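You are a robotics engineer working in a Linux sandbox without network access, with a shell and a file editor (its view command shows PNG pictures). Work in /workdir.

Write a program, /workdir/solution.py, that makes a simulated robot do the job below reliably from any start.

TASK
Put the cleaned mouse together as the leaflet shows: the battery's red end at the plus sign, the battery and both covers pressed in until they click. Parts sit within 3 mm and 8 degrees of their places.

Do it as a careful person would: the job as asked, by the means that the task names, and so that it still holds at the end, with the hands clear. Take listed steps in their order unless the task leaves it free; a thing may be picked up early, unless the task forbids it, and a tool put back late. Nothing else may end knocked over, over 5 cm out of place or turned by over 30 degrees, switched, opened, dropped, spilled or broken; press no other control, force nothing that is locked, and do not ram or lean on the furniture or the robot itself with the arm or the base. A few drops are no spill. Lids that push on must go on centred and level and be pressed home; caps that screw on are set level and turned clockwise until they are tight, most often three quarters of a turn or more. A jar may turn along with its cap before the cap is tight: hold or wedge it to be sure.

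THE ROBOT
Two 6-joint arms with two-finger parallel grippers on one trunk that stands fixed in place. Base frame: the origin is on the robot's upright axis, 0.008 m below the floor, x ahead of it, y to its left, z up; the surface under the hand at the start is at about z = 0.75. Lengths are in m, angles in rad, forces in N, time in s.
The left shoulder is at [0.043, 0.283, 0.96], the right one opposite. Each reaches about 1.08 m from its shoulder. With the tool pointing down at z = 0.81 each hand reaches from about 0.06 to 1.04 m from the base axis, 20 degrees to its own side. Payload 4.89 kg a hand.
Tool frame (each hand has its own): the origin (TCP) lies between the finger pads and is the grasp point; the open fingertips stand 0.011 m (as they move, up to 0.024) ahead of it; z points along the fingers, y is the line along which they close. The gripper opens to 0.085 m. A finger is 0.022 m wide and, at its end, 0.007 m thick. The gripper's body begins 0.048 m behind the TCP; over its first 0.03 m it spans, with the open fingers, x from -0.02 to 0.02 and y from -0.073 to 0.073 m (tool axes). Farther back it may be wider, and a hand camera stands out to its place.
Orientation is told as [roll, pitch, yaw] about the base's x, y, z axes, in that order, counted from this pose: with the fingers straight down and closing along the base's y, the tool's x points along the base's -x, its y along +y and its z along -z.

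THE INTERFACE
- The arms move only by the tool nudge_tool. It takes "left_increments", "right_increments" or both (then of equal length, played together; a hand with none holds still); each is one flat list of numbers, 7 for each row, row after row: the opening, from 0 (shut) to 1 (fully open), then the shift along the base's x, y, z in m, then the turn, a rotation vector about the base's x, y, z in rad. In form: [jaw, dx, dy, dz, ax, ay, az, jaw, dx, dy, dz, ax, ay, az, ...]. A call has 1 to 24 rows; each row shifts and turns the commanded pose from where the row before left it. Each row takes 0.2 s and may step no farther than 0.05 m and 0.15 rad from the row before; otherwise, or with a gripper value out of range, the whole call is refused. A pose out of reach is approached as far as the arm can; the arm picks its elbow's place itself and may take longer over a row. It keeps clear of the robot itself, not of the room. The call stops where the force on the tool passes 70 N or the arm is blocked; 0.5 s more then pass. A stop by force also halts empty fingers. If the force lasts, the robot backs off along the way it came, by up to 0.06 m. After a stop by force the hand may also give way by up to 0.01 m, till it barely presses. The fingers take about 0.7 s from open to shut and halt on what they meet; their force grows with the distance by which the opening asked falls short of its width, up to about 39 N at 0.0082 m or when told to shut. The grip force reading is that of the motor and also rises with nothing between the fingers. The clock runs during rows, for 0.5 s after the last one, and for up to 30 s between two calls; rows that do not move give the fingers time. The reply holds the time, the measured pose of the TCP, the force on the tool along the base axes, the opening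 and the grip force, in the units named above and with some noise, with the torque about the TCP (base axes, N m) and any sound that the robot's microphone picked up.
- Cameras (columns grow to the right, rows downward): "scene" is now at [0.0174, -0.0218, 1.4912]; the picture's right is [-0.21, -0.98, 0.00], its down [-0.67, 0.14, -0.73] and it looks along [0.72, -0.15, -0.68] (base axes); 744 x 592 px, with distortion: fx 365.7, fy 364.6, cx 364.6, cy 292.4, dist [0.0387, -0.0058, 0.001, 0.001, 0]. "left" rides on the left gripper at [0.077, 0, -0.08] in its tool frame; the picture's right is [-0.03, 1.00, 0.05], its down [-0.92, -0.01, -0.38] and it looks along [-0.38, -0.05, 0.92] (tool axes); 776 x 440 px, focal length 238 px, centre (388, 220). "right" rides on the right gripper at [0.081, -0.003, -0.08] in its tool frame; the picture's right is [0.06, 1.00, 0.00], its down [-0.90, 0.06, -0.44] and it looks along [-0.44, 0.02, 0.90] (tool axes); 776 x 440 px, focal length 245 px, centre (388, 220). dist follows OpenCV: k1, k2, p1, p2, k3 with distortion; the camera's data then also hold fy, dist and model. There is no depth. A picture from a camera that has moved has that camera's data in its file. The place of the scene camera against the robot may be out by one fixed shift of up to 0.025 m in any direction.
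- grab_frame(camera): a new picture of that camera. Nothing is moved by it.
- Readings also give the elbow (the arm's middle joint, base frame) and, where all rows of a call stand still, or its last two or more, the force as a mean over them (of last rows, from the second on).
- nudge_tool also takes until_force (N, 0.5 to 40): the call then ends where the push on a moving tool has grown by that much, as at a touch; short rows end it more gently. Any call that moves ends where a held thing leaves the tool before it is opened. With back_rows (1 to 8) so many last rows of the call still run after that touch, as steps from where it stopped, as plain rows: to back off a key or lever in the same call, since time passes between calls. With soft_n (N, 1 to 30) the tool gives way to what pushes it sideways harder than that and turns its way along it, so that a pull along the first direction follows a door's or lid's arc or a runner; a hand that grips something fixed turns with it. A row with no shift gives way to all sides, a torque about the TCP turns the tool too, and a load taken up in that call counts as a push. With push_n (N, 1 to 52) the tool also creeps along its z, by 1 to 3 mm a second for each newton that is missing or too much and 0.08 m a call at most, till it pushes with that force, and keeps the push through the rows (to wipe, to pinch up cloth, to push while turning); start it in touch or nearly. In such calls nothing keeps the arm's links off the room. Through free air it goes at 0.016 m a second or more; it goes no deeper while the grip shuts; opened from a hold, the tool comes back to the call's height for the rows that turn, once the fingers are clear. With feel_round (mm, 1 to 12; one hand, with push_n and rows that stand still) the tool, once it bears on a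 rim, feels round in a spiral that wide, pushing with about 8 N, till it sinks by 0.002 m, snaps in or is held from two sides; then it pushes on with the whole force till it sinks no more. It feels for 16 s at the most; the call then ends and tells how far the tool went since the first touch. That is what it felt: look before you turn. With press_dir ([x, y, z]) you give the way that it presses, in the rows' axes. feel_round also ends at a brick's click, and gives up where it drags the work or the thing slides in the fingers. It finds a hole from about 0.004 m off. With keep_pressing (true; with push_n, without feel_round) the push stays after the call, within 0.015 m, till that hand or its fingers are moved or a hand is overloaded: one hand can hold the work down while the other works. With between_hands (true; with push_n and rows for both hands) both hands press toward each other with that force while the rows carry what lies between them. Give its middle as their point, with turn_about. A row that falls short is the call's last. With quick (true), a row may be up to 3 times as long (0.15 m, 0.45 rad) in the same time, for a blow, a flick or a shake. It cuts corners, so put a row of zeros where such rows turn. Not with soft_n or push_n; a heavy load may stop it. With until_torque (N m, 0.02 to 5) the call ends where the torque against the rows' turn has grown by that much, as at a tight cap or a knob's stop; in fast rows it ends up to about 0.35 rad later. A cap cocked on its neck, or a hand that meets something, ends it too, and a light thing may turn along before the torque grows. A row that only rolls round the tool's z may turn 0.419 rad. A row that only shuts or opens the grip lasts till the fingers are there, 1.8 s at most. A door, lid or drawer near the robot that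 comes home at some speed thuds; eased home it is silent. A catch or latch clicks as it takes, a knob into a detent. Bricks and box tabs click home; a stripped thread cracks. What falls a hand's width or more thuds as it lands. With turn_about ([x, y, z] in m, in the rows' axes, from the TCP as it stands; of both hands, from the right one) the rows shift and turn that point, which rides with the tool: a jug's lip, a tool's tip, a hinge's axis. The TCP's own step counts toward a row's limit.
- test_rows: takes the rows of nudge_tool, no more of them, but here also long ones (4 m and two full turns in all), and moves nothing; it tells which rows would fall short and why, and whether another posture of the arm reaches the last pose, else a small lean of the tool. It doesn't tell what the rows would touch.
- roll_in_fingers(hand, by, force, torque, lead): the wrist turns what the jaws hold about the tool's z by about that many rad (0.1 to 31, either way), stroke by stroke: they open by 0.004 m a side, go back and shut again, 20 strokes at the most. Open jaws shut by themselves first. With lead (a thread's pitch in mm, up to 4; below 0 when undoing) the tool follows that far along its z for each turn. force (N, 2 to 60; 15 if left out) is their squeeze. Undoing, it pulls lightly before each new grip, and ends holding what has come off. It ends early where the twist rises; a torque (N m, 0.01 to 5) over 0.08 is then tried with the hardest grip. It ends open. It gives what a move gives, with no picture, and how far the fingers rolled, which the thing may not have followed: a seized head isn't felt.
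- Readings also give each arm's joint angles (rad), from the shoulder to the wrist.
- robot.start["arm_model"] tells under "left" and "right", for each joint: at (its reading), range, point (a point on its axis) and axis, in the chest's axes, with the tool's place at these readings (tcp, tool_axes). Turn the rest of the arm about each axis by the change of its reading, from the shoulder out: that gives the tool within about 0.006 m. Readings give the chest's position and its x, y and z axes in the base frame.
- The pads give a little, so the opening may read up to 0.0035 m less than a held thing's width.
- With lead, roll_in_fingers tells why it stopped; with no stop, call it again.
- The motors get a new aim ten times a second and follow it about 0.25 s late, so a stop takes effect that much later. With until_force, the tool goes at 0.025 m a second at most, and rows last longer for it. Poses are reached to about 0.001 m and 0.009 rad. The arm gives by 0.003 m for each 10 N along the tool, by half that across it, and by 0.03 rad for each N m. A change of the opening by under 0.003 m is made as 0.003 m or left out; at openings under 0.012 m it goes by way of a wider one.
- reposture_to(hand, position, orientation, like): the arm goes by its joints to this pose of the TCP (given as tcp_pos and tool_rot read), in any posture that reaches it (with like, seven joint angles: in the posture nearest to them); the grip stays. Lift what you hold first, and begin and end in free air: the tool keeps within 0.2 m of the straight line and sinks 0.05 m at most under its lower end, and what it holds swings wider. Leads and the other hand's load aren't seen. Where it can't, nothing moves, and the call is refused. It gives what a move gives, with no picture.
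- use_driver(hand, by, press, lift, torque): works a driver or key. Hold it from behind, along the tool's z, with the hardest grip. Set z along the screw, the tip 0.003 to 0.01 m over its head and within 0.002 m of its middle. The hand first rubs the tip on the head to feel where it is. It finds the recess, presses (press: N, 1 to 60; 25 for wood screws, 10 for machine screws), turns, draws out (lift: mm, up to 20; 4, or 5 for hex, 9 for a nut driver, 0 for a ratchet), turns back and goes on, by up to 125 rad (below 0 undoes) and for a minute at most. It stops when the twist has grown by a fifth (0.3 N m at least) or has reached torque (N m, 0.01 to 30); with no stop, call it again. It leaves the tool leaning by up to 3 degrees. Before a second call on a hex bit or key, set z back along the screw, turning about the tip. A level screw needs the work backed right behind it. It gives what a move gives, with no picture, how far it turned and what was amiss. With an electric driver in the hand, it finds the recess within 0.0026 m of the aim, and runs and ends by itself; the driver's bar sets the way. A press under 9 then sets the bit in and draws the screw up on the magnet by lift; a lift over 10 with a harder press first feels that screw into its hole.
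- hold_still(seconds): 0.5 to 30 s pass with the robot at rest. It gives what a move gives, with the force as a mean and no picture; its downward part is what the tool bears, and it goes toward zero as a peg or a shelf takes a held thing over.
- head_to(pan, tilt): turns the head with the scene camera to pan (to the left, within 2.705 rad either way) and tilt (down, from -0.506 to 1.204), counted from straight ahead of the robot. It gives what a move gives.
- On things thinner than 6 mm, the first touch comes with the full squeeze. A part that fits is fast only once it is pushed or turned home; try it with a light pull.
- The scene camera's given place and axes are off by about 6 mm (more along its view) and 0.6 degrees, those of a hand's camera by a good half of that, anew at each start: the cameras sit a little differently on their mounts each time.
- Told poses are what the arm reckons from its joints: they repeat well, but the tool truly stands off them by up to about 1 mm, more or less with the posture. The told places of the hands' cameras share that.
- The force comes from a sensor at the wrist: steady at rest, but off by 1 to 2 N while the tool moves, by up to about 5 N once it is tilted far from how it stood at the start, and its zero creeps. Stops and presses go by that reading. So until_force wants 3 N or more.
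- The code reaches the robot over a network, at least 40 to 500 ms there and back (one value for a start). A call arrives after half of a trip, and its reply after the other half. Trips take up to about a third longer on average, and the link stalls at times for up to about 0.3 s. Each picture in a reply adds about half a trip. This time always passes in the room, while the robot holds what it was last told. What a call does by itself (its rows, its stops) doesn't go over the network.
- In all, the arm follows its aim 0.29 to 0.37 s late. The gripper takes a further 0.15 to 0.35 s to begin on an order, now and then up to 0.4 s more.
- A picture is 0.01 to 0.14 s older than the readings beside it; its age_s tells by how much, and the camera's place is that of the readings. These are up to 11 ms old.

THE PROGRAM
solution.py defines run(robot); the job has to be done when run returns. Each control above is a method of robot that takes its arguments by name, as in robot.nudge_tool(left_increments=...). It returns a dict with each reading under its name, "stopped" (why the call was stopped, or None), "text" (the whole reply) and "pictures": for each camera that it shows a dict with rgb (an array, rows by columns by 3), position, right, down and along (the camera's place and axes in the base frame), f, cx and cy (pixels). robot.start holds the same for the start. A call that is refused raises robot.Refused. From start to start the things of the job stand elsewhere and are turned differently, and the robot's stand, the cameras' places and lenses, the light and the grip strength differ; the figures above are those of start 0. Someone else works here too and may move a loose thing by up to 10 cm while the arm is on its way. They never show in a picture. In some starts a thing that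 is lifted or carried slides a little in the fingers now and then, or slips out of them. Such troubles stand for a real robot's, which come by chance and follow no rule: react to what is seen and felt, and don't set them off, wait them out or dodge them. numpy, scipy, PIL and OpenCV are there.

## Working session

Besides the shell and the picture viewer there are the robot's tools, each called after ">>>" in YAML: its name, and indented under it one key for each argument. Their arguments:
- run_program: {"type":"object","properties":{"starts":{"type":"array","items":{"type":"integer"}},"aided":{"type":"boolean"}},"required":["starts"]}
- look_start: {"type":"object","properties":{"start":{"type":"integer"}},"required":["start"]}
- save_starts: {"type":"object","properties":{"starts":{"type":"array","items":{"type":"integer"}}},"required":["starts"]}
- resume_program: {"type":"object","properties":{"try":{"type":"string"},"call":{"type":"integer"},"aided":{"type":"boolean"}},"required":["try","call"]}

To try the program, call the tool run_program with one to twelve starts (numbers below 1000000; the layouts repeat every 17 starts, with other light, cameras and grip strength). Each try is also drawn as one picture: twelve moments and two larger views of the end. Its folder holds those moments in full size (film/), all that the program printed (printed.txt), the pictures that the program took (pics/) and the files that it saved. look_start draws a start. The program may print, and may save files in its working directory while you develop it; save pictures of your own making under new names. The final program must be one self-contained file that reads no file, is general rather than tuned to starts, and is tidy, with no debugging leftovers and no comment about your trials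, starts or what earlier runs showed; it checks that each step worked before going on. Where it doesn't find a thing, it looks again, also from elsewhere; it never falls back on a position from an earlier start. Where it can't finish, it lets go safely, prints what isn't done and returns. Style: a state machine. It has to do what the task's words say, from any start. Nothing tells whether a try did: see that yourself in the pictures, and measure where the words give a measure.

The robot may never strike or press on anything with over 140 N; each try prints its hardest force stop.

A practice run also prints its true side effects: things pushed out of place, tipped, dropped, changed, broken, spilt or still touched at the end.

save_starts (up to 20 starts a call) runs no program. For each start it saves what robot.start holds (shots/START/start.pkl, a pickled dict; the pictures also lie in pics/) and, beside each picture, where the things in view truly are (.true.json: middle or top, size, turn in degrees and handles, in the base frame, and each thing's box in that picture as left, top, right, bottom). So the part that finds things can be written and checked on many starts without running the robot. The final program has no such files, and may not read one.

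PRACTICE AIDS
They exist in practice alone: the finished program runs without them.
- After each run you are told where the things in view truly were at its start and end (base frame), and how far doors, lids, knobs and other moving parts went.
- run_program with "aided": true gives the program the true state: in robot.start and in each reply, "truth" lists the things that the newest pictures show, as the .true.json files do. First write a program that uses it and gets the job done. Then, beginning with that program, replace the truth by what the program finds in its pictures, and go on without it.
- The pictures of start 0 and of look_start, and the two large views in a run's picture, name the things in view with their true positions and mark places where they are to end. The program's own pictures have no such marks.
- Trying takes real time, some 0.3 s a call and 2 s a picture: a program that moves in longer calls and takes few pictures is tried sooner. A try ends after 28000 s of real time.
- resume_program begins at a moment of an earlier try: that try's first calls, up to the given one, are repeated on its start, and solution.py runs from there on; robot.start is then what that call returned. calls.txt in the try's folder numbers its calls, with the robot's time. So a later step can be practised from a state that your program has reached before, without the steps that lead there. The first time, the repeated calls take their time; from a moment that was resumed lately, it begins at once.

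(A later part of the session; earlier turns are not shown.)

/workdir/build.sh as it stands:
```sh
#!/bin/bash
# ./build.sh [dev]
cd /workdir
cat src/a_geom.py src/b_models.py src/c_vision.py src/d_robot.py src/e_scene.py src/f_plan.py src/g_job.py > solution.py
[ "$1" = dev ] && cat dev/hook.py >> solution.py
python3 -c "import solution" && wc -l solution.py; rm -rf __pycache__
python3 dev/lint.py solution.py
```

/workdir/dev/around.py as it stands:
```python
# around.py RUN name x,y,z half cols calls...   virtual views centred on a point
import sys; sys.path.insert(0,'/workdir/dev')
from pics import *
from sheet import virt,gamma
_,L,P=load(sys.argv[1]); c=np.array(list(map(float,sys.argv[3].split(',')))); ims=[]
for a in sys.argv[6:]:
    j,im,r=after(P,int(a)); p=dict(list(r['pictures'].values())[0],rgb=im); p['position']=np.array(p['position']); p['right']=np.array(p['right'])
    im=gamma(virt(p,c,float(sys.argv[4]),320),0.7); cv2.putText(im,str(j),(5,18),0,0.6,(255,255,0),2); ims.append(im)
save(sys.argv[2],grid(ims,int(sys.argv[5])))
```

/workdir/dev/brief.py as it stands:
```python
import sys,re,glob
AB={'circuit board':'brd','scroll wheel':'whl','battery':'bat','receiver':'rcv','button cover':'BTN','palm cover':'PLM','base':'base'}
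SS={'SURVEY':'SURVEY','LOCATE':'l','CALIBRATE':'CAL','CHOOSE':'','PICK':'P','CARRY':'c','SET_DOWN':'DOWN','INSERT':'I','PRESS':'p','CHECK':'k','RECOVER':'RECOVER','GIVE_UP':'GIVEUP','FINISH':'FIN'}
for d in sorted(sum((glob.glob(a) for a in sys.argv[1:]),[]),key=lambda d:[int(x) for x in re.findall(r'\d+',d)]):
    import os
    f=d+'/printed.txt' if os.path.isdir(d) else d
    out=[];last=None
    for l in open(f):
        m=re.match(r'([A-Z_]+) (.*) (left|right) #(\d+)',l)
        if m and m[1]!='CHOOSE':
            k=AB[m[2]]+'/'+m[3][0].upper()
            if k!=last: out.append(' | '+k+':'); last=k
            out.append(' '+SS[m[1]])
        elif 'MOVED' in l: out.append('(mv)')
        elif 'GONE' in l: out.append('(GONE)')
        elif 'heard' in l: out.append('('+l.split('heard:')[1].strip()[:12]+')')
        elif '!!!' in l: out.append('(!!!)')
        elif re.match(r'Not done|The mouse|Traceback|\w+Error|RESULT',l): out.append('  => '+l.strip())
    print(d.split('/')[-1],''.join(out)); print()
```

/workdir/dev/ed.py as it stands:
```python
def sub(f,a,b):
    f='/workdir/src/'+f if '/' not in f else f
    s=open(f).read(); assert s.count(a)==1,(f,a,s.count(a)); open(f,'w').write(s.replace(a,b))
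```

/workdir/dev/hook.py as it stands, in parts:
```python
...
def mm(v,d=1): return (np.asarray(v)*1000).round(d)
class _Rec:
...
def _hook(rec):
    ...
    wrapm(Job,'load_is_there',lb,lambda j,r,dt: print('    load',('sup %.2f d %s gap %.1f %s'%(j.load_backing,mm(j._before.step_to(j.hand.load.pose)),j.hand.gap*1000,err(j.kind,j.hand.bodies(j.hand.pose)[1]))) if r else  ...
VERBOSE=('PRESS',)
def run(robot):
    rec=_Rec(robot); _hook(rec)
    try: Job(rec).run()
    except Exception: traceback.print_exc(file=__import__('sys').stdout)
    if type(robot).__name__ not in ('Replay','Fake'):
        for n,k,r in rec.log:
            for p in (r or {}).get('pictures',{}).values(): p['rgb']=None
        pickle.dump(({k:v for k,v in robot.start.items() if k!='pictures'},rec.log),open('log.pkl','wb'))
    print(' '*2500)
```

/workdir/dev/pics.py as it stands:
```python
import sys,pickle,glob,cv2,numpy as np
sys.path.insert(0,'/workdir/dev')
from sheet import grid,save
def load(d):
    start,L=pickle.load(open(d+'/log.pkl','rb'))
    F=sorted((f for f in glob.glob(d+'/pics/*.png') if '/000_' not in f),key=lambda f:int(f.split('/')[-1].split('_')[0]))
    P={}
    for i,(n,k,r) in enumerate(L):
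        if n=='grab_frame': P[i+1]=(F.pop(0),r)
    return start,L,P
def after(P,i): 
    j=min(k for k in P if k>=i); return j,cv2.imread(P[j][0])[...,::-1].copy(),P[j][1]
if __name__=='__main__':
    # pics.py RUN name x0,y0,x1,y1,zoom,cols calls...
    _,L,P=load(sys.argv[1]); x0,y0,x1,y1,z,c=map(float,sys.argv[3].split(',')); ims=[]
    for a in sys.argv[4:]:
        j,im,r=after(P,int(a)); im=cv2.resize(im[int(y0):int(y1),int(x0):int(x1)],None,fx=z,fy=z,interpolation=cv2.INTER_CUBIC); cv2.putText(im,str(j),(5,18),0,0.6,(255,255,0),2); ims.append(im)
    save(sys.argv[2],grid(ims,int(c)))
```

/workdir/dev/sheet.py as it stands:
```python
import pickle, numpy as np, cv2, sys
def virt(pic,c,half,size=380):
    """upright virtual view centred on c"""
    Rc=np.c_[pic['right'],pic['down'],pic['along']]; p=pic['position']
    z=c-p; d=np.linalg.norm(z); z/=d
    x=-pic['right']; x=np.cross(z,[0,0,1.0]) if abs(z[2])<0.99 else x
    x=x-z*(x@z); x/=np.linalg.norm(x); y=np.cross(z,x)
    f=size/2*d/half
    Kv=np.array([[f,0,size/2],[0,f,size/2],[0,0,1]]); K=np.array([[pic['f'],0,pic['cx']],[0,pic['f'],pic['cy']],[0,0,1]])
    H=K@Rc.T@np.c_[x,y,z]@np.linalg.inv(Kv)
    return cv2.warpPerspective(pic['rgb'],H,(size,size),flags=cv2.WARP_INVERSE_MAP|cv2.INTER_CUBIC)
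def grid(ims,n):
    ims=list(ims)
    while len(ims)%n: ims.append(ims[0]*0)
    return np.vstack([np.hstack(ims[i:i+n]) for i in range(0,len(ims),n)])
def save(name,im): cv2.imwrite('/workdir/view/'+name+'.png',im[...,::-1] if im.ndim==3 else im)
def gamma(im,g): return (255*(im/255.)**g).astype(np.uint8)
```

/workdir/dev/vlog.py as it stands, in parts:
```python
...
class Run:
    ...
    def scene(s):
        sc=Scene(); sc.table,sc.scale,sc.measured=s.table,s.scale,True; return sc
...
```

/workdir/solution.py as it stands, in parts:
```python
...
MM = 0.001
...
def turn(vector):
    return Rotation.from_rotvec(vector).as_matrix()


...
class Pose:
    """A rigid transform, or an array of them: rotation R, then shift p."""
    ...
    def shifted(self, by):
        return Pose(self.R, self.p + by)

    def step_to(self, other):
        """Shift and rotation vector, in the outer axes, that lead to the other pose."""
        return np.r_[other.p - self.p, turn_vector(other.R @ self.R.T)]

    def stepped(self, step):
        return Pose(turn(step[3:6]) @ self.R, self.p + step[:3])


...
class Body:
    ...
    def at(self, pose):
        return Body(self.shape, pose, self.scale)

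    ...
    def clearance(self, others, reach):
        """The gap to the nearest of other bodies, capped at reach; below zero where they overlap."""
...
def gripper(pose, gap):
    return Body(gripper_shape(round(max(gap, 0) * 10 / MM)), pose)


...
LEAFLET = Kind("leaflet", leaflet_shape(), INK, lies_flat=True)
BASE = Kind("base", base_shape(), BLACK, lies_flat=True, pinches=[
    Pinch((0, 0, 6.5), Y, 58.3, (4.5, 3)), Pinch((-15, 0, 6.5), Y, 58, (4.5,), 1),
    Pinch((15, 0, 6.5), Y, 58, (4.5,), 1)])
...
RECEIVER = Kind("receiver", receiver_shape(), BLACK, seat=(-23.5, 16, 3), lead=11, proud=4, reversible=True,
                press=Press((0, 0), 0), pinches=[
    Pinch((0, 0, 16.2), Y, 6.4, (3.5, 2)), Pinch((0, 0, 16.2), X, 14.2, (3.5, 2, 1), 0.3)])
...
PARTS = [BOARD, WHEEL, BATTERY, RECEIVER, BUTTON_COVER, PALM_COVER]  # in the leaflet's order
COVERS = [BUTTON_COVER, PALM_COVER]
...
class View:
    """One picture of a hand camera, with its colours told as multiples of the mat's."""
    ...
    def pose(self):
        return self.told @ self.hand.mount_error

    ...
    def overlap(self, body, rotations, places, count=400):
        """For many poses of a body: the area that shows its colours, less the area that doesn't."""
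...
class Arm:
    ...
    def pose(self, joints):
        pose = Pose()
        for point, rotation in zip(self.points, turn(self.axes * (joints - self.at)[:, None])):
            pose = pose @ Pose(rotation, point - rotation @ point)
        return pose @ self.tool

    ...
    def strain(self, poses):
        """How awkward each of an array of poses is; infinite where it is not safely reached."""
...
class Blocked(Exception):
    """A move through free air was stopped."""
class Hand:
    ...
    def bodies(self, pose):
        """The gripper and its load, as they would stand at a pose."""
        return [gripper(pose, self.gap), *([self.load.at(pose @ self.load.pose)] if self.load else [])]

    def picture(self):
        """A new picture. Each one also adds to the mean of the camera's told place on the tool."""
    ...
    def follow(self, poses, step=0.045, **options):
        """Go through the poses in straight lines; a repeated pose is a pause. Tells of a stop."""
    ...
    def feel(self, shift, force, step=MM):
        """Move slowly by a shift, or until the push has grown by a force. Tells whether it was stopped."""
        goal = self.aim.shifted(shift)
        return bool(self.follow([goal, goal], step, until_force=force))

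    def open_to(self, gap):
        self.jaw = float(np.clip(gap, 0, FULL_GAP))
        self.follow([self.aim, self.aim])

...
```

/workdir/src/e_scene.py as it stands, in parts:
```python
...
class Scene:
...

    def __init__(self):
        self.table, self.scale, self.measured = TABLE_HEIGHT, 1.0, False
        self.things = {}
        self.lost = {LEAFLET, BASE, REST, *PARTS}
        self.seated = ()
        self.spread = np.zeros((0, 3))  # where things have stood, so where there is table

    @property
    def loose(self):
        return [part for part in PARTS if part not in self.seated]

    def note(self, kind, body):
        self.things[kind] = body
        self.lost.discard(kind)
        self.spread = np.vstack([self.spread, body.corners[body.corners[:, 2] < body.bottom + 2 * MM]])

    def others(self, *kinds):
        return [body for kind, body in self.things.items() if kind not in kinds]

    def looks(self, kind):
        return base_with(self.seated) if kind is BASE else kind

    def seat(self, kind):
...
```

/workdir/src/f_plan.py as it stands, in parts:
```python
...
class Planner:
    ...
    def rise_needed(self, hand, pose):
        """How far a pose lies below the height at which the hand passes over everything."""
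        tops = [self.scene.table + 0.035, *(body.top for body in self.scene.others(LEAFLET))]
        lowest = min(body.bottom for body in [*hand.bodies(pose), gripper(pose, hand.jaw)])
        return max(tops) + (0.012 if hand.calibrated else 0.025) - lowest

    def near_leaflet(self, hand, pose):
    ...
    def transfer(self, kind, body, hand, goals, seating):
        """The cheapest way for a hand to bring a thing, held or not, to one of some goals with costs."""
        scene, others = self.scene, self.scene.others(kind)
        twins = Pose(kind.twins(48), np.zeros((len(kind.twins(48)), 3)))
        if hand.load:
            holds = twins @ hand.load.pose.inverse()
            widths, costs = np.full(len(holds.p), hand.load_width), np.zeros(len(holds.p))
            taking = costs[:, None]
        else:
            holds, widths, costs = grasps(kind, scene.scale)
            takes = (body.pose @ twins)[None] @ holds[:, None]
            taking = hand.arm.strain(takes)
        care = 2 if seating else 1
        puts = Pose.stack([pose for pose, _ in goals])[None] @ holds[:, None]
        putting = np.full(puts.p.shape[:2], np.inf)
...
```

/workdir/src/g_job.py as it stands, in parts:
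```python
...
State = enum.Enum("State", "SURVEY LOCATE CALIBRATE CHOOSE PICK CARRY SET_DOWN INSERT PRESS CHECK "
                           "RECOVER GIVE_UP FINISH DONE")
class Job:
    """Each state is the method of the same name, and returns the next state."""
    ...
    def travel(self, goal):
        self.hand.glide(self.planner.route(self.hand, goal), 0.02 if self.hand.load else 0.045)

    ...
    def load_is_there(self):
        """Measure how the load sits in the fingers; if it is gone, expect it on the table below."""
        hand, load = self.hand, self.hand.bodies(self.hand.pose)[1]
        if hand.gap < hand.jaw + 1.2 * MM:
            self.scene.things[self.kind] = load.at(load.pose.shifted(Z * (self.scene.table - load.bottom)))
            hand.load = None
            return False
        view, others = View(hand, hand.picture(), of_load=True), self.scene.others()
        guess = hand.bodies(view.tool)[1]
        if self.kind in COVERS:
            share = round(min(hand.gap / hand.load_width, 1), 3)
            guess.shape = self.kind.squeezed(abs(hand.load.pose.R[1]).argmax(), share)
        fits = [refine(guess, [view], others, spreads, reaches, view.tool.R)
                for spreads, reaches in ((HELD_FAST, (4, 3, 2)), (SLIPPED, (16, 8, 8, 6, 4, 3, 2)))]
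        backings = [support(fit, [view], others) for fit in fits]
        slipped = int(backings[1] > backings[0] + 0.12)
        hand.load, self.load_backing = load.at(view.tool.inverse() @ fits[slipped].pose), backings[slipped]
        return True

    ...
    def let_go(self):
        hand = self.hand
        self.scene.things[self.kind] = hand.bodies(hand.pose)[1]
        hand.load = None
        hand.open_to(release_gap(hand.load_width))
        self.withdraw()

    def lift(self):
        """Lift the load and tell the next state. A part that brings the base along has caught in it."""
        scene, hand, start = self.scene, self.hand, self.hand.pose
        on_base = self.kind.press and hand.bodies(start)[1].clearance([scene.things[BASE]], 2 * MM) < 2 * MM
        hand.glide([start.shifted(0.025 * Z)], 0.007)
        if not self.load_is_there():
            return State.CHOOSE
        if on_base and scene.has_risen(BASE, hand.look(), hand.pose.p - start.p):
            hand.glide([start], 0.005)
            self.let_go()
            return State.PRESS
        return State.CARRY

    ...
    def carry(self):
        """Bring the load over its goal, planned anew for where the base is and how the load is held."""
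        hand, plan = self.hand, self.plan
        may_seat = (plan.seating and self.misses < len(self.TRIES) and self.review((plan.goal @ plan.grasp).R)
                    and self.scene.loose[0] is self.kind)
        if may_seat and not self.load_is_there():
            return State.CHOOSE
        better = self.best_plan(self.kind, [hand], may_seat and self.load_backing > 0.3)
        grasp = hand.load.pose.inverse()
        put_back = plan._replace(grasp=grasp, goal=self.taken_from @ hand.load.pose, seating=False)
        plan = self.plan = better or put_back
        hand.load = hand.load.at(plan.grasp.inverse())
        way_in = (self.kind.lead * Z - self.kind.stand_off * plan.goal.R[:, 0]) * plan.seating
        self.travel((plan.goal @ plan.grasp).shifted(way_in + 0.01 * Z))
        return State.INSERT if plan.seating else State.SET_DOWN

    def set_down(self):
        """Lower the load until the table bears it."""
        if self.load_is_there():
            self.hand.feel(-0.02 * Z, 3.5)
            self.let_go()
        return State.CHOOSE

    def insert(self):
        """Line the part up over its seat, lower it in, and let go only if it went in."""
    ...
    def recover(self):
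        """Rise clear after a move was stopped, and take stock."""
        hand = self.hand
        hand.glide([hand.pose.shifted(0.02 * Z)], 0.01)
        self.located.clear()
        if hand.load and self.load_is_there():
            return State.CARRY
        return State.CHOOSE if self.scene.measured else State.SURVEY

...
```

View /workdir/view/a.png

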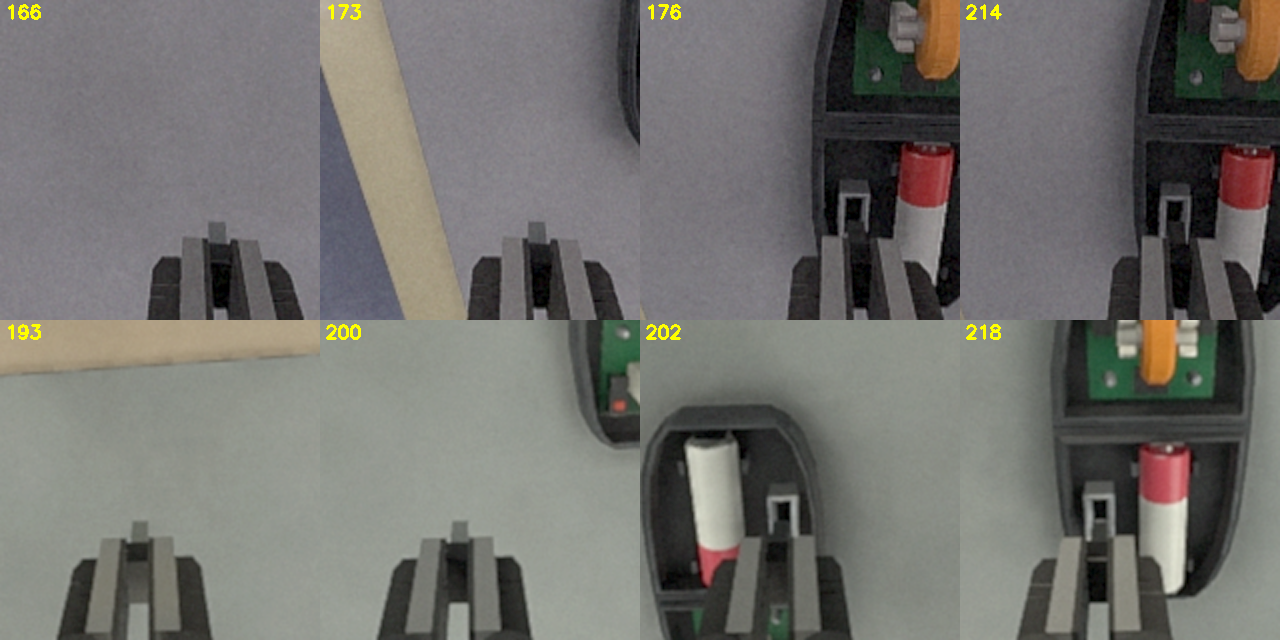

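```bash
cd /workdir && export OMP_NUM_THREADS=1 OPENBLAS_NUM_THREADS=1 && python3 - <<'E'
import sys; sys.path.insert(0,'dev')
from ed import sub
f='src/g_job.py'
sub(f,"""        hand, load = self.hand, self.hand.bodies(self.hand.pose)[1]
        if hand.gap < hand.jaw + 1.2 * MM:
            self.scene.things[self.kind] = load.at(load.pose.shifted(Z * (self.scene.table - load.bottom)))
            hand.load = None
            return False
        view, others = View(hand, hand.picture(), of_load=True), self.scene.others()
""","""        scene, hand, load = self.scene, self.hand, self.hand.bodies(self.hand.pose)[1]
        if hand.gap < hand.jaw + 1.2 * MM:
            scene.things[self.kind] = load.at(load.pose.shifted(Z * (scene.table - load.bottom)))
            scene.lost.add(self.kind)
            hand.load = None
            return False
        if self.kind is RECEIVER and load.clearance([scene.things[BASE]], 0.03) < 0.03:
            return True  # its bare steel mirrors the black base, so a picture would mislead
        view, others = View(hand, hand.picture(), of_load=True), scene.others()
""")
sub(f,"""        if not self.load_is_there():
            return State.CHOOSE
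        if on_base""","""        if not self.load_is_there():
            return State.LOCATE
        if on_base""")
sub(f,"""        if may_seat and not self.load_is_there():
            return State.CHOOSE""","""        if may_seat and not self.load_is_there():
            return State.LOCATE""")
sub(f,"""        if self.load_is_there():
            self.hand.feel(-0.02 * Z, 3.5)
            self.let_go()
        return State.CHOOSE""","""        if not self.load_is_there():
            return State.LOCATE
        self.hand.feel(-0.02 * Z, 3.5)
        self.let_go()
        return State.CHOOSE""")
sub(f,"""        if not self.load_is_there():
            return State.CHOOSE
        if not scene.is_still""","""        if not self.load_is_there():
            return State.LOCATE
        if not scene.is_still""")
sub(f,"""        if hand.load and self.load_is_there():
            return State.CARRY
""","""        if hand.load:
            return State.CARRY if self.load_is_there() else State.LOCATE
""")
f='src/f_plan.py'
sub(f,"""        tops = [self.scene.table + 0.035, *(body.top for body in self.scene.others(LEAFLET))]
        lowest = min(body.bottom for body in [*hand.bodies(pose), gripper(pose, hand.jaw)])
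        return max(tops) + (0.012 if hand.calibrated else 0.025) - lowest
""","""        lowest = min(body.bottom for body in [*hand.bodies(pose), gripper(pose, hand.jaw)])
        return self.scene.top + (0.012 if hand.calibrated else 0.025) - lowest
""")
f='src/e_scene.py'
sub(f,"""    def note(self, kind, body):""","""    @property
    def top(self):
        \"\"\"The height of the tallest thing but the leaflet. A part that got lost may stand on end.\"\"\"
        tops = [self.table + np.ptp(body.shape.corners, axis=0).max() if kind in self.lost and kind in PARTS
                else body.top for kind, body in self.things.items() if kind is not LEAFLET]
        return max([self.table + 0.035, *tops])

    def note(self, kind, body):""")
f='dev/hook.py'
sub(f,"""VERBOSE=('PRESS',)
""","""VERBOSE=()
DROPS=0
def _drops(rec):
    rng=np.random.default_rng(int(abs(rec.start['pictures']['left']['f'])*1000)); done=collections.Counter(); f=Job.carry
    def carry(j):
        k,h=j.kind,j.hand
        if done[k] or rng.random()>DROPS: done[k]+=1; return f(j)
        done[k]+=1; goal=j.plan.goal@j.plan.grasp; u=rng.uniform(0,1) if rng.random()<0.6 else 1
        P=h.pose.stepped(u*h.pose.step_to(goal)).shifted(rng.normal(0,0.008,3)*[1,1,0])
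        for _ in range(20):
            a=rng.uniform(-1,1)*(1.0 if k in COVERS else 0.5); Q=P@Pose(turn(a*Y))
            if h.arm.strain(Q.shifted(0.05*Z)[None])[0]<np.inf: P=Q; break
        P=P.shifted(Z*j.planner.rise_needed(h,P)); j.travel(P); jaw=h.jaw
        print('      FORCED DROP u %.2f a %.2f'%(u,a),mm(P.p,0)); h.open_to(h.load_width+0.005); h.follow([h.aim]*4); h.open_to(jaw)
        raise Blocked('drop')
    Job.carry=carry
""")
sub(f,"rec=_Rec(robot); _hook(rec)","rec=_Rec(robot); _drops(rec); _hook(rec)")
sub('build.sh','''[ "$1" = dev ] && cat dev/hook.py >> solution.py''','''[ "$1" = dev ] && sed "s/^DROPS=0/DROPS=${2:-0}/" dev/hook.py >> solution.py''')
sub('dev/brief.py',"        elif 'GONE' in l","        elif 'FORCED' in l: out.append('*')\n        elif 'GONE' in l")
E
./build.sh dev && (python3 dev/fake.py 5 drop=5 > /tmp/f1.txt 2>&1 & python3 dev/fake.py 10 drop=4 > /tmp/f2.txt 2>&1; wait; python3 dev/brief.py /tmp/f1.txt /tmp/f2.txt) && ./build.sh dev 0.9
```

```text
1894 solution.py
UNDEFINED tops in top
UNDEFINED kind in top
UNDEFINED body in top
f1.txt  | base/L: SURVEY | base/R: l CAL | brd/L: l CAL l P c I p k | whl/L: l P c I p k | bat/R: l P c I p(snap) k | rcv/R: l P c I p k | BTN/R: l P c RECOVER(GONE) l P c I p(snap) k | PLM/R: l P c I p(snap) k FIN  => The mouse is put together.  => RESULT ['5', 'drop=5'] OK picks 7 60s

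f2.txt  | base/L: SURVEY l CAL l P c DOWN | brd/L: l P c I p k | whl/L: l P c I p k | bat/R: l CAL l P c RECOVER(GONE) l P c I p(snap) k | rcv/R: l P c I p k | BTN/R: l P c I p(snap) k | PLM/R: l P c I p(snap) k FIN  => The mouse is put together.  => RESULT ['10', 'drop=4'] OK picks 8 56s

1894 solution.py
UNDEFINED tops in top
UNDEFINED kind in top
UNDEFINED body in topTraceback (most recent call last):
  File "<stdin>", line 82, in <module>
  File "/workdir/dev/ed.py", line 3, in sub
    s=open(f).read(); assert s.count(a)==1,(f,a,s.count(a)); open(f,'w').write(s.replace(a,b))
      ~~~~^^^
FileNotFoundError: [Errno 2] No such file or directory: '/workdir/src/build.sh'
```

```bash
cd /workdir && cat dev/ed.py dev/lint.py; python3 - <<'E'
import sys; sys.path.insert(0,'dev')
from ed import sub
sub('/workdir/build.sh','''[ "$1" = dev ] && cat dev/hook.py >> solution.py''','''[ "$1" = dev ] && sed "s/^DROPS=0/DROPS=${2:-0}/" dev/hook.py >> solution.py''')
sub('dev/brief.py',"        elif 'GONE' in l","        elif 'FORCED' in l: out.append('*')\n        elif 'GONE' in l")
E
./build.sh dev 0.9; grep -n "^DROPS" solution.py
```

```text
def sub(f,a,b):
    f='/workdir/src/'+f if '/' not in f else f
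    s=open(f).read(); assert s.count(a)==1,(f,a,s.count(a)); open(f,'w').write(s.replace(a,b))
import ast,sys,builtins,symtable,re
src=open(sys.argv[1]).read(); top=symtable.symtable(src,'s','exec')
G={s.get_name() for s in top.get_symbols() if s.is_assigned() or s.is_imported() or s.is_namespace()}
used=set()
def walk(t):
    for s in t.get_symbols():
        n=s.get_name()
        if s.is_referenced() and (s.is_global() or t is top):
            used.add(n)
            if n not in G and n!='self' and not hasattr(builtins,n): print('UNDEFINED',n,'in',t.get_name())
        if t.get_type()=='function' and s.is_local() and not s.is_referenced() and n not in('_','self','.0') and not any(n in names(c) for c in t.get_children()) and len(sys.argv)>2: print('unused local',n,'in',t.get_name())
    for c in t.get_children(): walk(c)
def names(t): return set(t.get_identifiers()).union(*[names(c) for c in t.get_children()])
walk(top)
if len(sys.argv)>2:
    print('unused globals',G-used-{'run'})
    tree=ast.parse(src); loads={n.attr for n in ast.walk(tree) if isinstance(n,ast.Attribute) and isinstance(n.ctx,ast.Load)}
    print('unused attrs',{n.attr for n in ast.walk(tree) if isinstance(n,ast.Attribute) and isinstance(n.ctx,ast.Store)}-loads)
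    print('unused methods',{f.name for c in ast.walk(tree) if isinstance(c,ast.ClassDef) for f in c.body if isinstance(f,ast.FunctionDef) and not f.name.startswith('__')}-loads)
    print('long lines',[i+1 for i,l in enumerate(src.split('\n')) if len(l)>120])
1894 solution.py
UNDEFINED tops in top
UNDEFINED kind in top
UNDEFINED body in top
1871:DROPS=0.9
```

```bash
cd /workdir && sed -i 's/self.scene.top + /self.scene.skyline + /' src/f_plan.py && sed -i 's/    def top(self):/    def skyline(self):/' src/e_scene.py && ./build.sh dev 0.9
```

```text
1894 solution.py
```

>>> run_program:
  starts: [17,18,19,20,21,22]
  aided: true

```text
start 17: the program ran to its end; ended at 542 s after 281 calls; force stops 0; side effects: wm wheel on the floor; picture: runs/015_start17/film.png
truly, at the start (base frame, m): mouse base middle [0.816, -0.137, 0.757], turned 177.0 degrees; circuit board middle [0.758, 0.025, 0.76], turned -76.0 degrees; scroll wheel middle [0.942, -0.043, 0.76], turned -154.0 degrees; mouse receiver middle [0.761, -0.094, 0.76], turned -150.0 degrees; mouse battery middle [0.796, -0.054, 0.757], turned -36.0 degrees; button cover middle [0.856, -0.327, 0.763], turned -161.0 degrees; palm cover middle [0.675, -0.27, 0.763], turned 112.0 degrees; parts rest middle [0.814, 0.153, 0.757], turned -42.0 degrees
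truly, at the end (base frame, m): mouse base middle [0.816, -0.137, 0.757], turned 177.0 degrees; circuit board middle [0.787, -0.136, 0.763], turned 177.0 degrees; mouse receiver middle [0.761, -0.094, 0.76], turned -150.0 degrees; mouse battery middle [0.796, -0.054, 0.757], turned -36.0 degrees; button cover middle [0.856, -0.327, 0.763], turned -161.0 degrees; palm cover middle [0.675, -0.27, 0.763], turned 112.0 degrees

start 18: the program ran to its end; ended at 1272 s after 689 calls; force stops 0; side effects: none; picture: runs/015_start18/film.png
truly, at the start (base frame, m): mouse base middle [0.876, 0.162, 0.742], turned 31.0 degrees; circuit board middle [0.735, 0.556, 0.745], turned 137.0 degrees; scroll wheel middle [0.644, 0.385, 0.745], turned 14.0 degrees; mouse receiver middle [0.954, 0.447, 0.745], turned -9.0 degrees; mouse battery middle [0.785, 0.288, 0.741], turned 68.0 degrees; button cover middle [0.845, -0.105, 0.748], turned 109.0 degrees; palm cover middle [0.731, -0.083, 0.748], turned 162.0 degrees; parts rest middle [0.759, 0.391, 0.742], turned 74.0 degrees
truly, at the end (base frame, m): mouse base middle [0.877, 0.162, 0.742], turned 31.0 degrees; mouse receiver middle [0.848, 0.164, 0.748], turned 31.0 degrees; mouse battery middle [0.858, 0.146, 0.744], turned 31.0 degrees; button cover middle [0.905, 0.179, 0.758], turned 31.0 degrees; palm cover middle [0.703, 0.128, 0.766], turned 93.0 degrees; parts rest middle [0.759, 0.391, 0.742], turned 74.0 degrees

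start 19: the program ran to its end; ended at 1620 s after 513 calls; force stops 0; side effects: none; picture: runs/015_start19/film.png
truly, at the start (base frame, m): mouse base middle [0.859, -0.245, 0.752], turned -172.0 degrees; circuit board middle [0.933, 0.088, 0.756], turned 133.0 degrees; scroll wheel middle [0.88, -0.08, 0.756], turned -20.0 degrees; mouse receiver middle [0.745, -0.123, 0.755], turned -137.0 degrees; mouse battery middle [0.901, -0.152, 0.752], turned -57.0 degrees; button cover middle [0.923, -0.531, 0.759], turned -17.0 degrees; palm cover middle [0.757, -0.38, 0.759], turned -85.0 degrees; parts rest middle [0.831, 0.111, 0.753], turned -102.0 degrees
truly, at the end (base frame, m): mouse base middle [0.806, -0.06, 0.752], turned -160.0 degrees; circuit board middle [0.777, -0.069, 0.759], turned -162.0 degrees; scroll wheel middle [0.818, -0.049, 0.757], turned 122.0 degrees; mouse receiver middle [0.72, -0.147, 0.755], turned -173.0 degrees; mouse battery middle [0.901, -0.152, 0.752], turned -57.0 degrees; button cover middle [0.923, -0.531, 0.759], turned -17.0 degrees; palm cover middle [0.757, -0.38, 0.759], turned -85.0 degrees

start 20: the program ran to its end; ended at 857 s after 442 calls; force stops 0; side effects: none; picture: runs/015_start20/film.png
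truly, at the start (base frame, m): mouse base middle [0.74, 0.116, 0.745], turned 41.0 degrees; circuit board middle [0.743, 0.449, 0.763], turned -25.0 degrees; scroll wheel middle [0.859, 0.141, 0.749], turned -43.0 degrees; mouse receiver middle [0.894, 0.086, 0.748], turned -132.0 degrees; mouse battery middle [0.737, 0.307, 0.757], turned -123.0 degrees; button cover middle [0.774, -0.093, 0.752], turned -133.0 degrees; palm cover middle [0.982, -0.234, 0.752], turned 94.0 degrees; parts rest middle [0.748, 0.371, 0.746], turned -46.0 degrees
truly, at the end (base frame, m): mouse base middle [0.739, 0.117, 0.745], turned 41.0 degrees; circuit board middle [0.763, 0.138, 0.752], turned 41.0 degrees; scroll wheel middle [0.767, 0.141, 0.76], turned -140.0 degrees; mouse receiver middle [0.709, 0.113, 0.752], turned 41.0 degrees; mouse battery middle [0.722, 0.096, 0.748], turned 41.0 degrees; button cover middle [0.765, 0.139, 0.763], turned 41.0 degrees; palm cover middle [0.718, 0.098, 0.763], turned 40.0 degrees; parts rest middle [0.748, 0.371, 0.746], turned -46.0 degrees

start 21: the program ran to its end; ended at 913 s after 428 calls; force stops 0; side effects: none; picture: runs/015_start21/film.png
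truly, at the start (base frame, m): mouse base middle [0.9, -0.166, 0.742], turned 161.0 degrees; circuit board middle [0.745, 0.218, 0.746], turned -122.0 degrees; scroll wheel middle [0.699, -0.097, 0.746], turned 55.0 degrees; mouse receiver middle [0.865, 0.213, 0.745], turned -134.0 degrees; mouse battery middle [0.733, 0.017, 0.759], turned 35.0 degrees; button cover middle [0.934, -0.347, 0.749], turned 47.0 degrees; palm cover middle [0.669, -0.223, 0.749], turned -130.0 degrees; parts rest middle [0.751, 0.061, 0.743], turned -71.0 degrees
truly, at the end (base frame, m): mouse base middle [0.836, -0.165, 0.742], turned 160.0 degrees; circuit board middle [0.805, -0.154, 0.749], turned 160.0 degrees; scroll wheel middle [0.801, -0.153, 0.757], turned 160.0 degrees; mouse receiver middle [0.853, -0.189, 0.749], turned 160.0 degrees; mouse battery middle [0.862, -0.169, 0.745], turned 160.0 degrees; button cover middle [0.803, -0.153, 0.759], turned 160.0 degrees; palm cover middle [0.862, -0.174, 0.76], turned 160.0 degrees

start 22: the program ran to its end; ended at 1110 s after 562 calls; force stops 0; side effects: none; picture: runs/015_start22/film.png
truly, at the start (base frame, m): mouse base middle [0.675, -0.018, 0.746], turned -68.0 degrees; circuit board middle [0.897, 0.263, 0.75], turned 52.0 degrees; scroll wheel middle [0.805, -0.015, 0.75], turned -15.0 degrees; mouse receiver middle [0.711, 0.076, 0.749], turned -26.0 degrees; mouse battery middle [0.89, -0.043, 0.746], turned -120.0 degrees; button cover middle [0.808, -0.289, 0.752], turned 17.0 degrees; palm cover middle [0.752, -0.106, 0.753], turned 43.0 degrees; parts rest middle [0.796, 0.173, 0.747], turned -71.0 degrees
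truly, at the end (base frame, m): mouse base middle [0.674, -0.016, 0.746], turned -67.0 degrees; circuit board middle [0.685, -0.042, 0.752], turned -67.0 degrees; scroll wheel middle [0.686, -0.045, 0.76], turned -67.0 degrees; mouse receiver middle [0.766, 0.102, 0.743], turned -72.0 degrees; mouse battery middle [0.662, 0.004, 0.749], turned -67.0 degrees; button cover middle [0.808, -0.289, 0.752], turned 17.0 degrees; palm cover middle [0.752, -0.106, 0.753], turned 43.0 degrees
```

```bash
cd /workdir; python3 dev/brief.py 'runs/015*'
```

```text
015_start17  | base/L: SURVEY | base/R: l CAL | brd/R: l P c* RECOVER(GONE) l P c I p k | whl/R: l P c*(thud, thud) RECOVER(GONE) l SURVEY SURVEY SURVEY SURVEY SURVEY SURVEY l GIVEUP FIN  => Not done: scroll wheel, battery, receiver, button cover, palm cover not in place.

015_start18  | base/L: SURVEY l CAL | brd/L: l P c* RECOVER(GONE) l P c I p k | whl/L: l P c* RECOVER(GONE) l P c DOWN l P c I p k | bat/L: l P c DOWN l P c I p(snap) k | rcv/L: l P c I p k | BTN/R: l CAL l P c* RECOVER(GONE) l | BTN/L: l P c I p(snap) k | PLM/L: l P c* RECOVER(GONE) l P(mv) l P c DOWN l | PLM/R: l P c DOWN l P c DOWN | PLM/L: l P c DOWN l | PLM/R: l P c DOWN l P c DOWN l P c DOWN l P c DOWN l P c DOWN l P c DOWN l GIVEUP FIN  => Not done: palm cover not in place.

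015_start19  | base/L: SURVEY | base/R: l CAL | brd/R: l P c* RECOVER(GONE) l P c I p k | whl/R: l P c* RECOVER(GONE) l | base/R: l P c* RECOVER(GONE) l | rcv/R: l | whl/R: l | base/R: P c DOWN | whl/R: l | base/R: l P c DOWN | whl/R: l | base/R: l P c DOWN | whl/R: l | base/R: l P c DOWN | whl/R: l | base/R: l P c DOWN | whl/R: l | base/R: l P c DOWN | whl/R: l | base/R: l P c DOWN | whl/R: l | base/R: l P c DOWN | whl/R: l | base/R: l P c DOWN | whl/R: l | base/R: l P c RECOVER(GONE) l | whl/R: l | base/R: P c DOWN | whl/R: l | base/R: l GIVEUP FIN  => Not done: scroll wheel, battery, receiver, button cover, palm cover not in place.

015_start20  | base/L: SURVEY l CAL | brd/L: l P c* RECOVER(GONE) l P c I p k | whl/L: l P c* RECOVER(GONE) l P c I p k | bat/L: l P c I p(snap) k | rcv/L: l P c* RECOVER(GONE) l P c DOWN l P c I p k | BTN/L: l P c* RECOVER(GONE) l P c I p(snap) k | PLM/R: l CAL l P c* RECOVER(GONE) l P c I p(snap) k FIN  => The mouse is put together.

015_start21  | base/L: SURVEY | base/R: l CAL l P c* RECOVER(GONE) l | brd/R: l P c* RECOVER(GONE) l P c I p k | whl/R: l P c* RECOVER(GONE) l P c I p k | bat/R: l P c I p(snap) k | rcv/L: l CAL l P c DOWN | rcv/R: l P c I p k | BTN/R: l P c* RECOVER(GONE) l P c I p(snap) k | PLM/R: l P c* RECOVER(GONE) l P c I p(snap) k FIN  => The mouse is put together.

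015_start22  | base/L: SURVEY | base/R: l CAL | brd/L: l CAL l P c I p k | whl/L: l P c* RECOVER(GONE) l | whl/R: l P c I p k | bat/R: l P c* RECOVER(GONE) l P c DOWN l P c I p(snap) k | rcv/R: l SURVEY SURVEY l SURVEY l SURVEY l SURVEY SURVEY GIVEUP FIN  => Not done: receiver, button cover, palm cover not in place.
```

```bash
cd /workdir && export OMP_NUM_THREADS=1 && awk '/^LOCATE receiver/,0' runs/015_start22/printed.txt | cut -c1-140 | grep -v "^ *$" | head -42; c=$(grep -m1 "^LOCATE receiver" runs/015_start22/printed.txt | sed 's/.*#\([0-9]*\).*/\1/'); python3 dev/around.py runs/015_start22 a 0.766,0.102,0.743 0.035 4 $((c+1)) $((c+4)) $((c+6)) $((c+8)) $((c+10)) $((c+12)) $((c+14)) $((c+16))
```

```text
LOCATE receiver right #262 t=532
    find receiver [ 482. -106.  763.] tilt 147 n 1 sup 0.95 err [-284.2 -207.8   19.7] yaw -65 (true tilt 85) 1.6s
    find receiver [627.  -8. 766.] tilt 56 n 2 sup 0.40 err [-139.2 -110.5   22.8] yaw 6 (true tilt 85) 1.3s
    find receiver [501.  -3. 760.] tilt 90 n 1 sup 0.79 err [-265.4 -105.3   17.2] yaw -50 (true tilt 85) 1.9s
    find receiver [728.  81. 758.] tilt 78 n 1 sup 0.61 err [-38.  -20.7  15.4] yaw -39 (true tilt 85) 1.7s
    find receiver [532. 482. 756.] tilt 91 n 1 sup 0.48 err [-234.   379.8   12.9] yaw -47 (true tilt 85) 1.7s
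    find receiver [542. 566. 776.] tilt 90 n 1 sup 0.58 err [-223.9  464.1   33.2] yaw -40 (true tilt 85) 0.8s
    find receiver [510. 345. 761.] tilt 9 n 1 sup 0.21 err [-255.9  243.    17.8] yaw -41 (true tilt 85) 0.2s
SURVEY receiver right #306 t=607
CHOOSE receiver right #325 t=647
    find receiver [780. 727. 776.] tilt 103 n 3 sup 0.10 err [ 14.1 624.7  33.4] yaw -38 (true tilt 85) 1.9s
SURVEY receiver right #325 t=647
CHOOSE receiver right #343 t=681
    find receiver [759. 101. 745.] tilt 171 n 2 sup 0.70 err [-6.8 -1.3  2. ] yaw -2 (true tilt 85) 2.1s
    plan receiver right cost 66.3 REST w 13.2 open 33.2 tilt 6/6 tip [ 0.   0.2 16.9] goal [ 821. -179.  759.] 0.3s
LOCATE receiver right #343 t=681
    find receiver [759. 101. 749.] tilt 168 n 3 sup 0.41 err [-6.8 -1.2  5.8] yaw -1 (true tilt 85) 1.6s
    find receiver [ 502. -202.  764.] tilt 84 n 1 sup 0.81 err [-263.9 -303.7   21.4] yaw -61 (true tilt 85) 1.6s
    find receiver [764. 104. 743.] tilt 76 n 2 sup 0.92 err [-1.8  2.2 -0.4] yaw 31 (true tilt 85) 1.6s
    find receiver [761.  98. 748.] tilt 156 n 3 sup 0.42 err [-4.9 -3.9  4.5] yaw 5 (true tilt 85) 1.8s
    find receiver [ 584. -175.  758.] tilt 98 n 1 sup 0.56 err [-182.3 -276.8   15. ] yaw 75 (true tilt 85) 2.2s
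    find receiver [651. -86. 777.] tilt 87 n 2 sup 0.50 err [-114.6 -187.8   34.3] yaw -72 (true tilt 85) 1.5s
    find receiver [773.  71. 757.] tilt 48 n 1 sup 0.60 err [  6.9 -30.6  14.4] yaw 54 (true tilt 85) 1.7s
    find receiver [ 513. -215.  748.] tilt 51 n 1 sup 0.78 err [-253.  -317.3    4.5] yaw -67 (true tilt 85) 1.4s
SURVEY receiver right #392 t=771
CHOOSE receiver right #411 t=810
    find receiver [759. 101. 748.] tilt 173 n 4 sup 0.41 err [-6.9 -0.8  5.5] yaw -3 (true tilt 85) 2.4s
    plan receiver right cost 65.9 REST w 13.2 open 33.2 tilt 2/2 tip [ 0.   4.4 17.7] goal [ 821. -179.  759.] 0.2s
LOCATE receiver right #411 t=810
    find receiver [759. 101. 749.] tilt 168 n 3 sup 0.36 err [-6.9 -1.1  5.7] yaw -2 (true tilt 85) 1.6s
    find receiver [ 494. -204.  766.] tilt 101 n 1 sup 0.00 err [-272.1 -306.3   23.4] yaw -62 (true tilt 85) 1.6s
    find receiver [761.  98. 748.] tilt 157 n 3 sup 0.50 err [-5.  -3.9  4.8] yaw 6 (true tilt 85) 1.8s
    find receiver [760. 100. 748.] tilt 176 n 3 sup 0.43 err [-5.8 -2.   4.7] yaw 3 (true tilt 85) 1.8s
    find receiver [611. 297. 754.] tilt 88 n 2 sup 0.26 err [-155.4  195.1   11.3] yaw -34 (true tilt 85) 2.1s
    find receiver [496. -62. 751.] tilt 43 n 1 sup 0.79 err [-270.5 -164.4    7.7] yaw -66 (true tilt 85) 1.9s
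    find receiver none 0.7s
SURVEY receiver right #456 t=897
CHOOSE receiver right #474 t=931
    find receiver [759. 102. 746.] tilt 155 n 2 sup 0.67 err [-7.  0.  3.] yaw -1 (true tilt 85) 1.9s
    plan receiver right cost 59.1 REST w 5.9 open 17.9 tilt 3/3 tip [-0.7  0.  16.7] goal [ 824. -179.  759.] 0.9s
LOCATE receiver right #474 t=931
    find receiver [ 583. -166.  760.] tilt 135 n 1 sup 0.54 err [-182.9 -268.5   17. ] yaw 48 (true tilt 85) 1.4s
```

View /workdir/view/a.png

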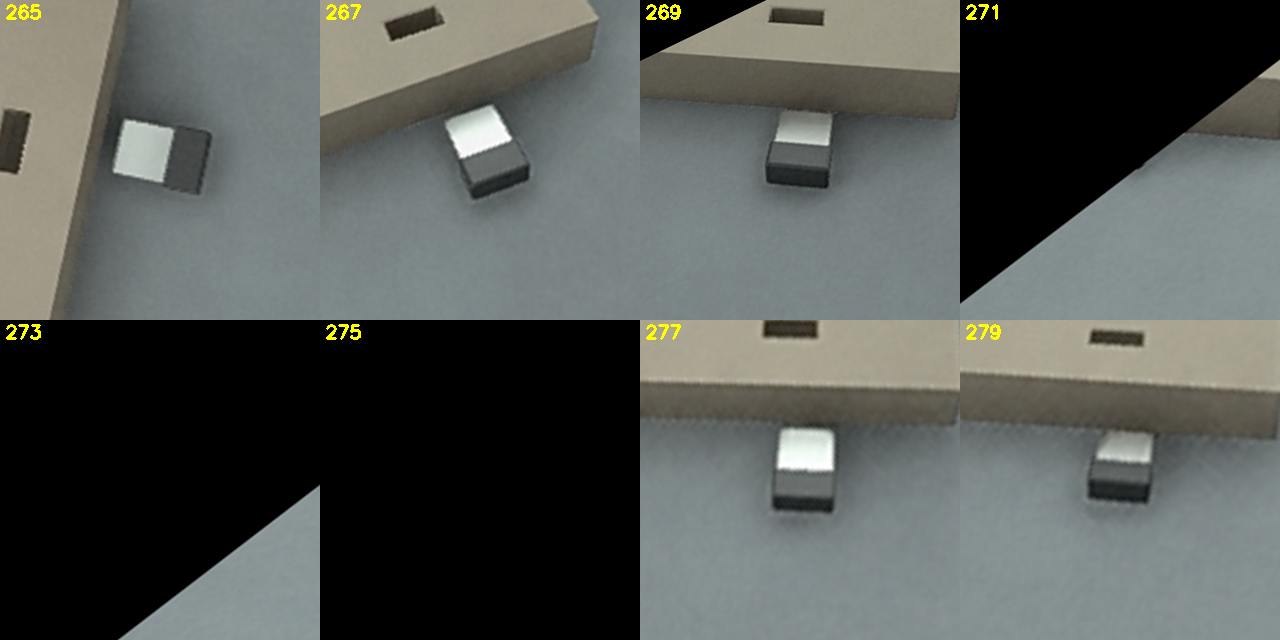

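```bash
cd /workdir && export OMP_NUM_THREADS=1 && awk '/^PICK palm/,0' runs/015_start18/printed.txt | grep -v "^ *$\|CHOOSE\|find base\|find parts" | cut -c1-150 | head -44; echo; grep -A3 "FORCED" runs/015_start17/printed.txt | tail -4 | cut -c1-150
```

```text
PICK palm cover left #376 t=673
    load sup 0.90 d [-0.3  0.1 -0.6  1.1  5.9 -6.1] gap 56.8 err [-0.  -0.2 -0.4] yaw -1 (true tilt 0)
CARRY palm cover left #383 t=686
      FORCED DROP u 1.00 a 0.59 [866. 152. 826.]
RECOVER palm cover left #387 t=696
    load GONE
LOCATE palm cover left #388 t=698
    find palm cover [957. 113. 748.] tilt 176 n 3 sup 0.78 err [-0.8  0.2  0.7] yaw -1 (true tilt 176) 1.9s
    find palm cover [958. 113. 747.] tilt 176 n 3 sup 0.58 err [-0.4 -0.3  0.1] yaw 0 (true tilt 176) 1.4s
    plan palm cover left cost 70.2 REST w 64.2 open 84.2 tilt 13/13 tip [-26.3   1.3  12.4] goal [758.  70. 763.] 0.2s
PICK palm cover left #400 t=718
    MOVED palm cover
    plan palm cover left cost 70.2 REST w 64.2 open 84.2 tilt 13/13 tip [-26.3   1.3  12.4] goal [758.  70. 763.] 0.2s
LOCATE palm cover left #402 t=726
    find palm cover [885.  63. 748.] tilt 175 n 3 sup 0.80 err [0.9 0.2 0.6] yaw -0 (true tilt 176) 1.7s
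    find palm cover [884.  63. 747.] tilt 176 n 3 sup 0.76 err [ 0.3 -0.4 -0.2] yaw -0 (true tilt 176) 0.8s
    plan palm cover left cost 39.8 REST w 64.2 open 84.2 tilt 50/51 tip [-26.3   1.6  13.8] goal [738. 206. 781.] 0.2s
PICK palm cover left #414 t=743
    load sup 0.79 d [ -1.1   0.3  -0.7   1.5 194.3   1.5] gap 62.8 err [ 0.5 -1.  -1.3] yaw -0 (true tilt 176)
CARRY palm cover left #422 t=761
    plan palm cover left cost 67.6 REST w 64.2 open 62.8 tilt 49/49 tip [-26.    0.1  13.2] goal [746.  55. 763.] 0.0s
SET_DOWN palm cover left #424 t=768
    load sup 0.67 d [ 0.  -0.1 -0.   0.4 -0.4  4.2] gap 62.8 err [-0.8 -0.  -0.4] yaw -0 (true tilt 177)
      #426 [741.   82.8 759.1] F [ 1.  -1.3  2.6] gap 62.8 stopped in row 15 (left hand): the force on the tool changed | 
    plan palm cover left cost 43.0 REST w 64.2 open 84.2 tilt 52/37 tip [-26.3  -4.4  10.1] goal [725. 167. 770.] 0.2s
LOCATE palm cover left #428 t=775
    find palm cover [731.  76. 747.] tilt 176 n 3 sup 0.80 err [0.4 0.5 0.1] yaw -0 (true tilt 176) 0.7s
    plan palm cover right cost 40.9 REST w 57.9 open 77.9 tilt 56/33 tip [-14.9   0.    6.1] goal [741.   4. 794.] 0.2s
LOCATE palm cover right #437 t=798
    find palm cover [731.  76. 748.] tilt 175 n 3 sup 0.71 err [-0.3  0.6  0.5] yaw 0 (true tilt 176) 0.7s
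    plan palm cover right cost 41.5 REST w 57.9 open 77.9 tilt 42/63 tip [-14.4   0.    6.8] goal [728.  -9. 785.] 0.2s
PICK palm cover right #444 t=810
    load sup 0.54 d [ -0.4  -0.2  -0.1   7.2   4.4 -16.4] gap 56.8 err [0.6 0.  0.7] yaw 1 (true tilt 176)
CARRY palm cover right #452 t=827
    plan palm cover right cost 38.9 REST w 57.9 open 56.8 tilt 42/56 tip [-14.2   0.2   6.4] goal [736.  -5. 790.] 0.0s
SET_DOWN palm cover right #454 t=836
    load sup 0.91 d [ -0.3   0.2  -0.2   7.7   7.8 -19.6] gap 56.8 err [-0.3 -0.2  1.2] yaw 0 (true tilt 88)
      #456 [742.8  -7.5 790.5] F [-0.6 -1.   0.5] gap 56.8 stopped in row 13 (right hand): the force on the tool change | 
    plan palm cover right cost 22.2 REST w 57.9 open 77.9 tilt 53/45 tip [-18.5   0.    8.8] goal [743.  -8. 734.] 0.3s
LOCATE palm cover right #458 t=843
    find palm cover [709.  17. 747.] tilt 173 n 3 sup 0.65 err [-0.4 -0.6  0.3] yaw 1 (true tilt 176) 1.3s
    find palm cover [708.  18. 747.] tilt 175 n 3 sup 0.64 err [-0.7 -0.1  0.1] yaw 1 (true tilt 176) 1.2s
    plan palm cover right cost 48.8 REST w 64.2 open 84.2 tilt 49/54 tip [-26.3   1.6  13.8] goal [755.  18. 783.] 0.2s
PICK palm cover right #470 t=860

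      FORCED DROP u 1.00 a 0.47 [ 787. -128.  832.]
      #112 [ 787.  -128.1  832.3] F [ 1.6  2.6 -0.1] gap 12.0  | heard: thud, thud
RECOVER scroll wheel right #113 t=230
    load GONE
```

```bash
cd /workdir && export OMP_NUM_THREADS=1 && awk '/^PICK scroll/,0' runs/015_start19/printed.txt | grep -v "^ *$\|find parts" | cut -c1-150 | head -22; c=$(grep "^LOCATE scroll" runs/015_start19/printed.txt | sed -n 2p | sed 's/.*#\([0-9]*\).*/\1/'); python3 dev/around.py runs/015_start19 a 0.865,-0.24,0.757 0.06 4 $((c+1)) $((c+4)) $((c+6)) $((c+8)); c=$(grep "^LOCATE palm" runs/015_start18/printed.txt | sed -n 2,5p | sed 's/.*#\([0-9]*\).*/\1/' | awk '{print $1+4}'); python3 dev/pics.py runs/015_start18 b 228,0,548,320,1,4 $c;  python3 -c "
import cv2,numpy as np
cv2.imwrite('view/a.png',np.vstack([cv2.imread('view/a.png'),cv2.imread('view/b.png')]))"
```

```text
PICK scroll wheel right #118 t=290
    load sup 0.96 d [ 0.  -0.2  0.2  0.   0.  -0.3] gap 6.0 err [ 0.4 -0.2 -0.5] yaw 0 (true tilt 2)
CARRY scroll wheel right #125 t=308
      FORCED DROP u 1.00 a -0.40 [ 772. -237.  830.]
RECOVER scroll wheel right #129 t=319
    load GONE
LOCATE scroll wheel right #130 t=321
    find scroll wheel [ 820. -219.  757.] tilt 56 n 3 sup 0.88 err [-0.6 -0.1 -0.2] yaw 63 (true tilt 61) 1.2s
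    find scroll wheel [ 820. -219.  757.] tilt 57 n 3 sup 0.80 err [-0.5 -0.1 -0. ] yaw 26 (true tilt 61) 1.2s
    find base [ 805. -225.  757.] tilt 0 n 3 sup 0.85 err [-0.7  0.   0.2] yaw 0 (true tilt 0) 1.0s
    find battery [ 901. -153.  752.] tilt 1 n 2 sup 0.92 err [-0.2 -0.8 -0.2] yaw 1 (true tilt 0) 0.5s
CHOOSE scroll wheel right #142 t=342
    plan scroll wheel none 15.3s
    plan base right cost 5.0 REST w 58.6 open 78.6 tilt 0/0 tip [0. 0. 2.] goal [820. -75. 745.] 0.1s
LOCATE base right #142 t=342
    find base [ 805. -225.  757.] tilt 0 n 3 sup 0.85 err [-0.7  0.1  0.1] yaw 0 (true tilt 0) 0.9s
    find battery [ 901. -153.  752.] tilt 1 n 3 sup 0.91 err [-0.3 -0.7 -0. ] yaw 1 (true tilt 0) 0.6s
    find scroll wheel [ 820. -219.  757.] tilt 57 n 3 sup 0.86 err [-0.6  0.1  0.1] yaw 69 (true tilt 61) 0.9s
CHOOSE base right #148 t=369
    plan scroll wheel none 15.4s
    plan base right cost 5.0 REST w 58.6 open 78.6 tilt 0/0 tip [0. 0. 2.] goal [820. -75. 745.] 0.1s
PICK base right #148 t=369
```

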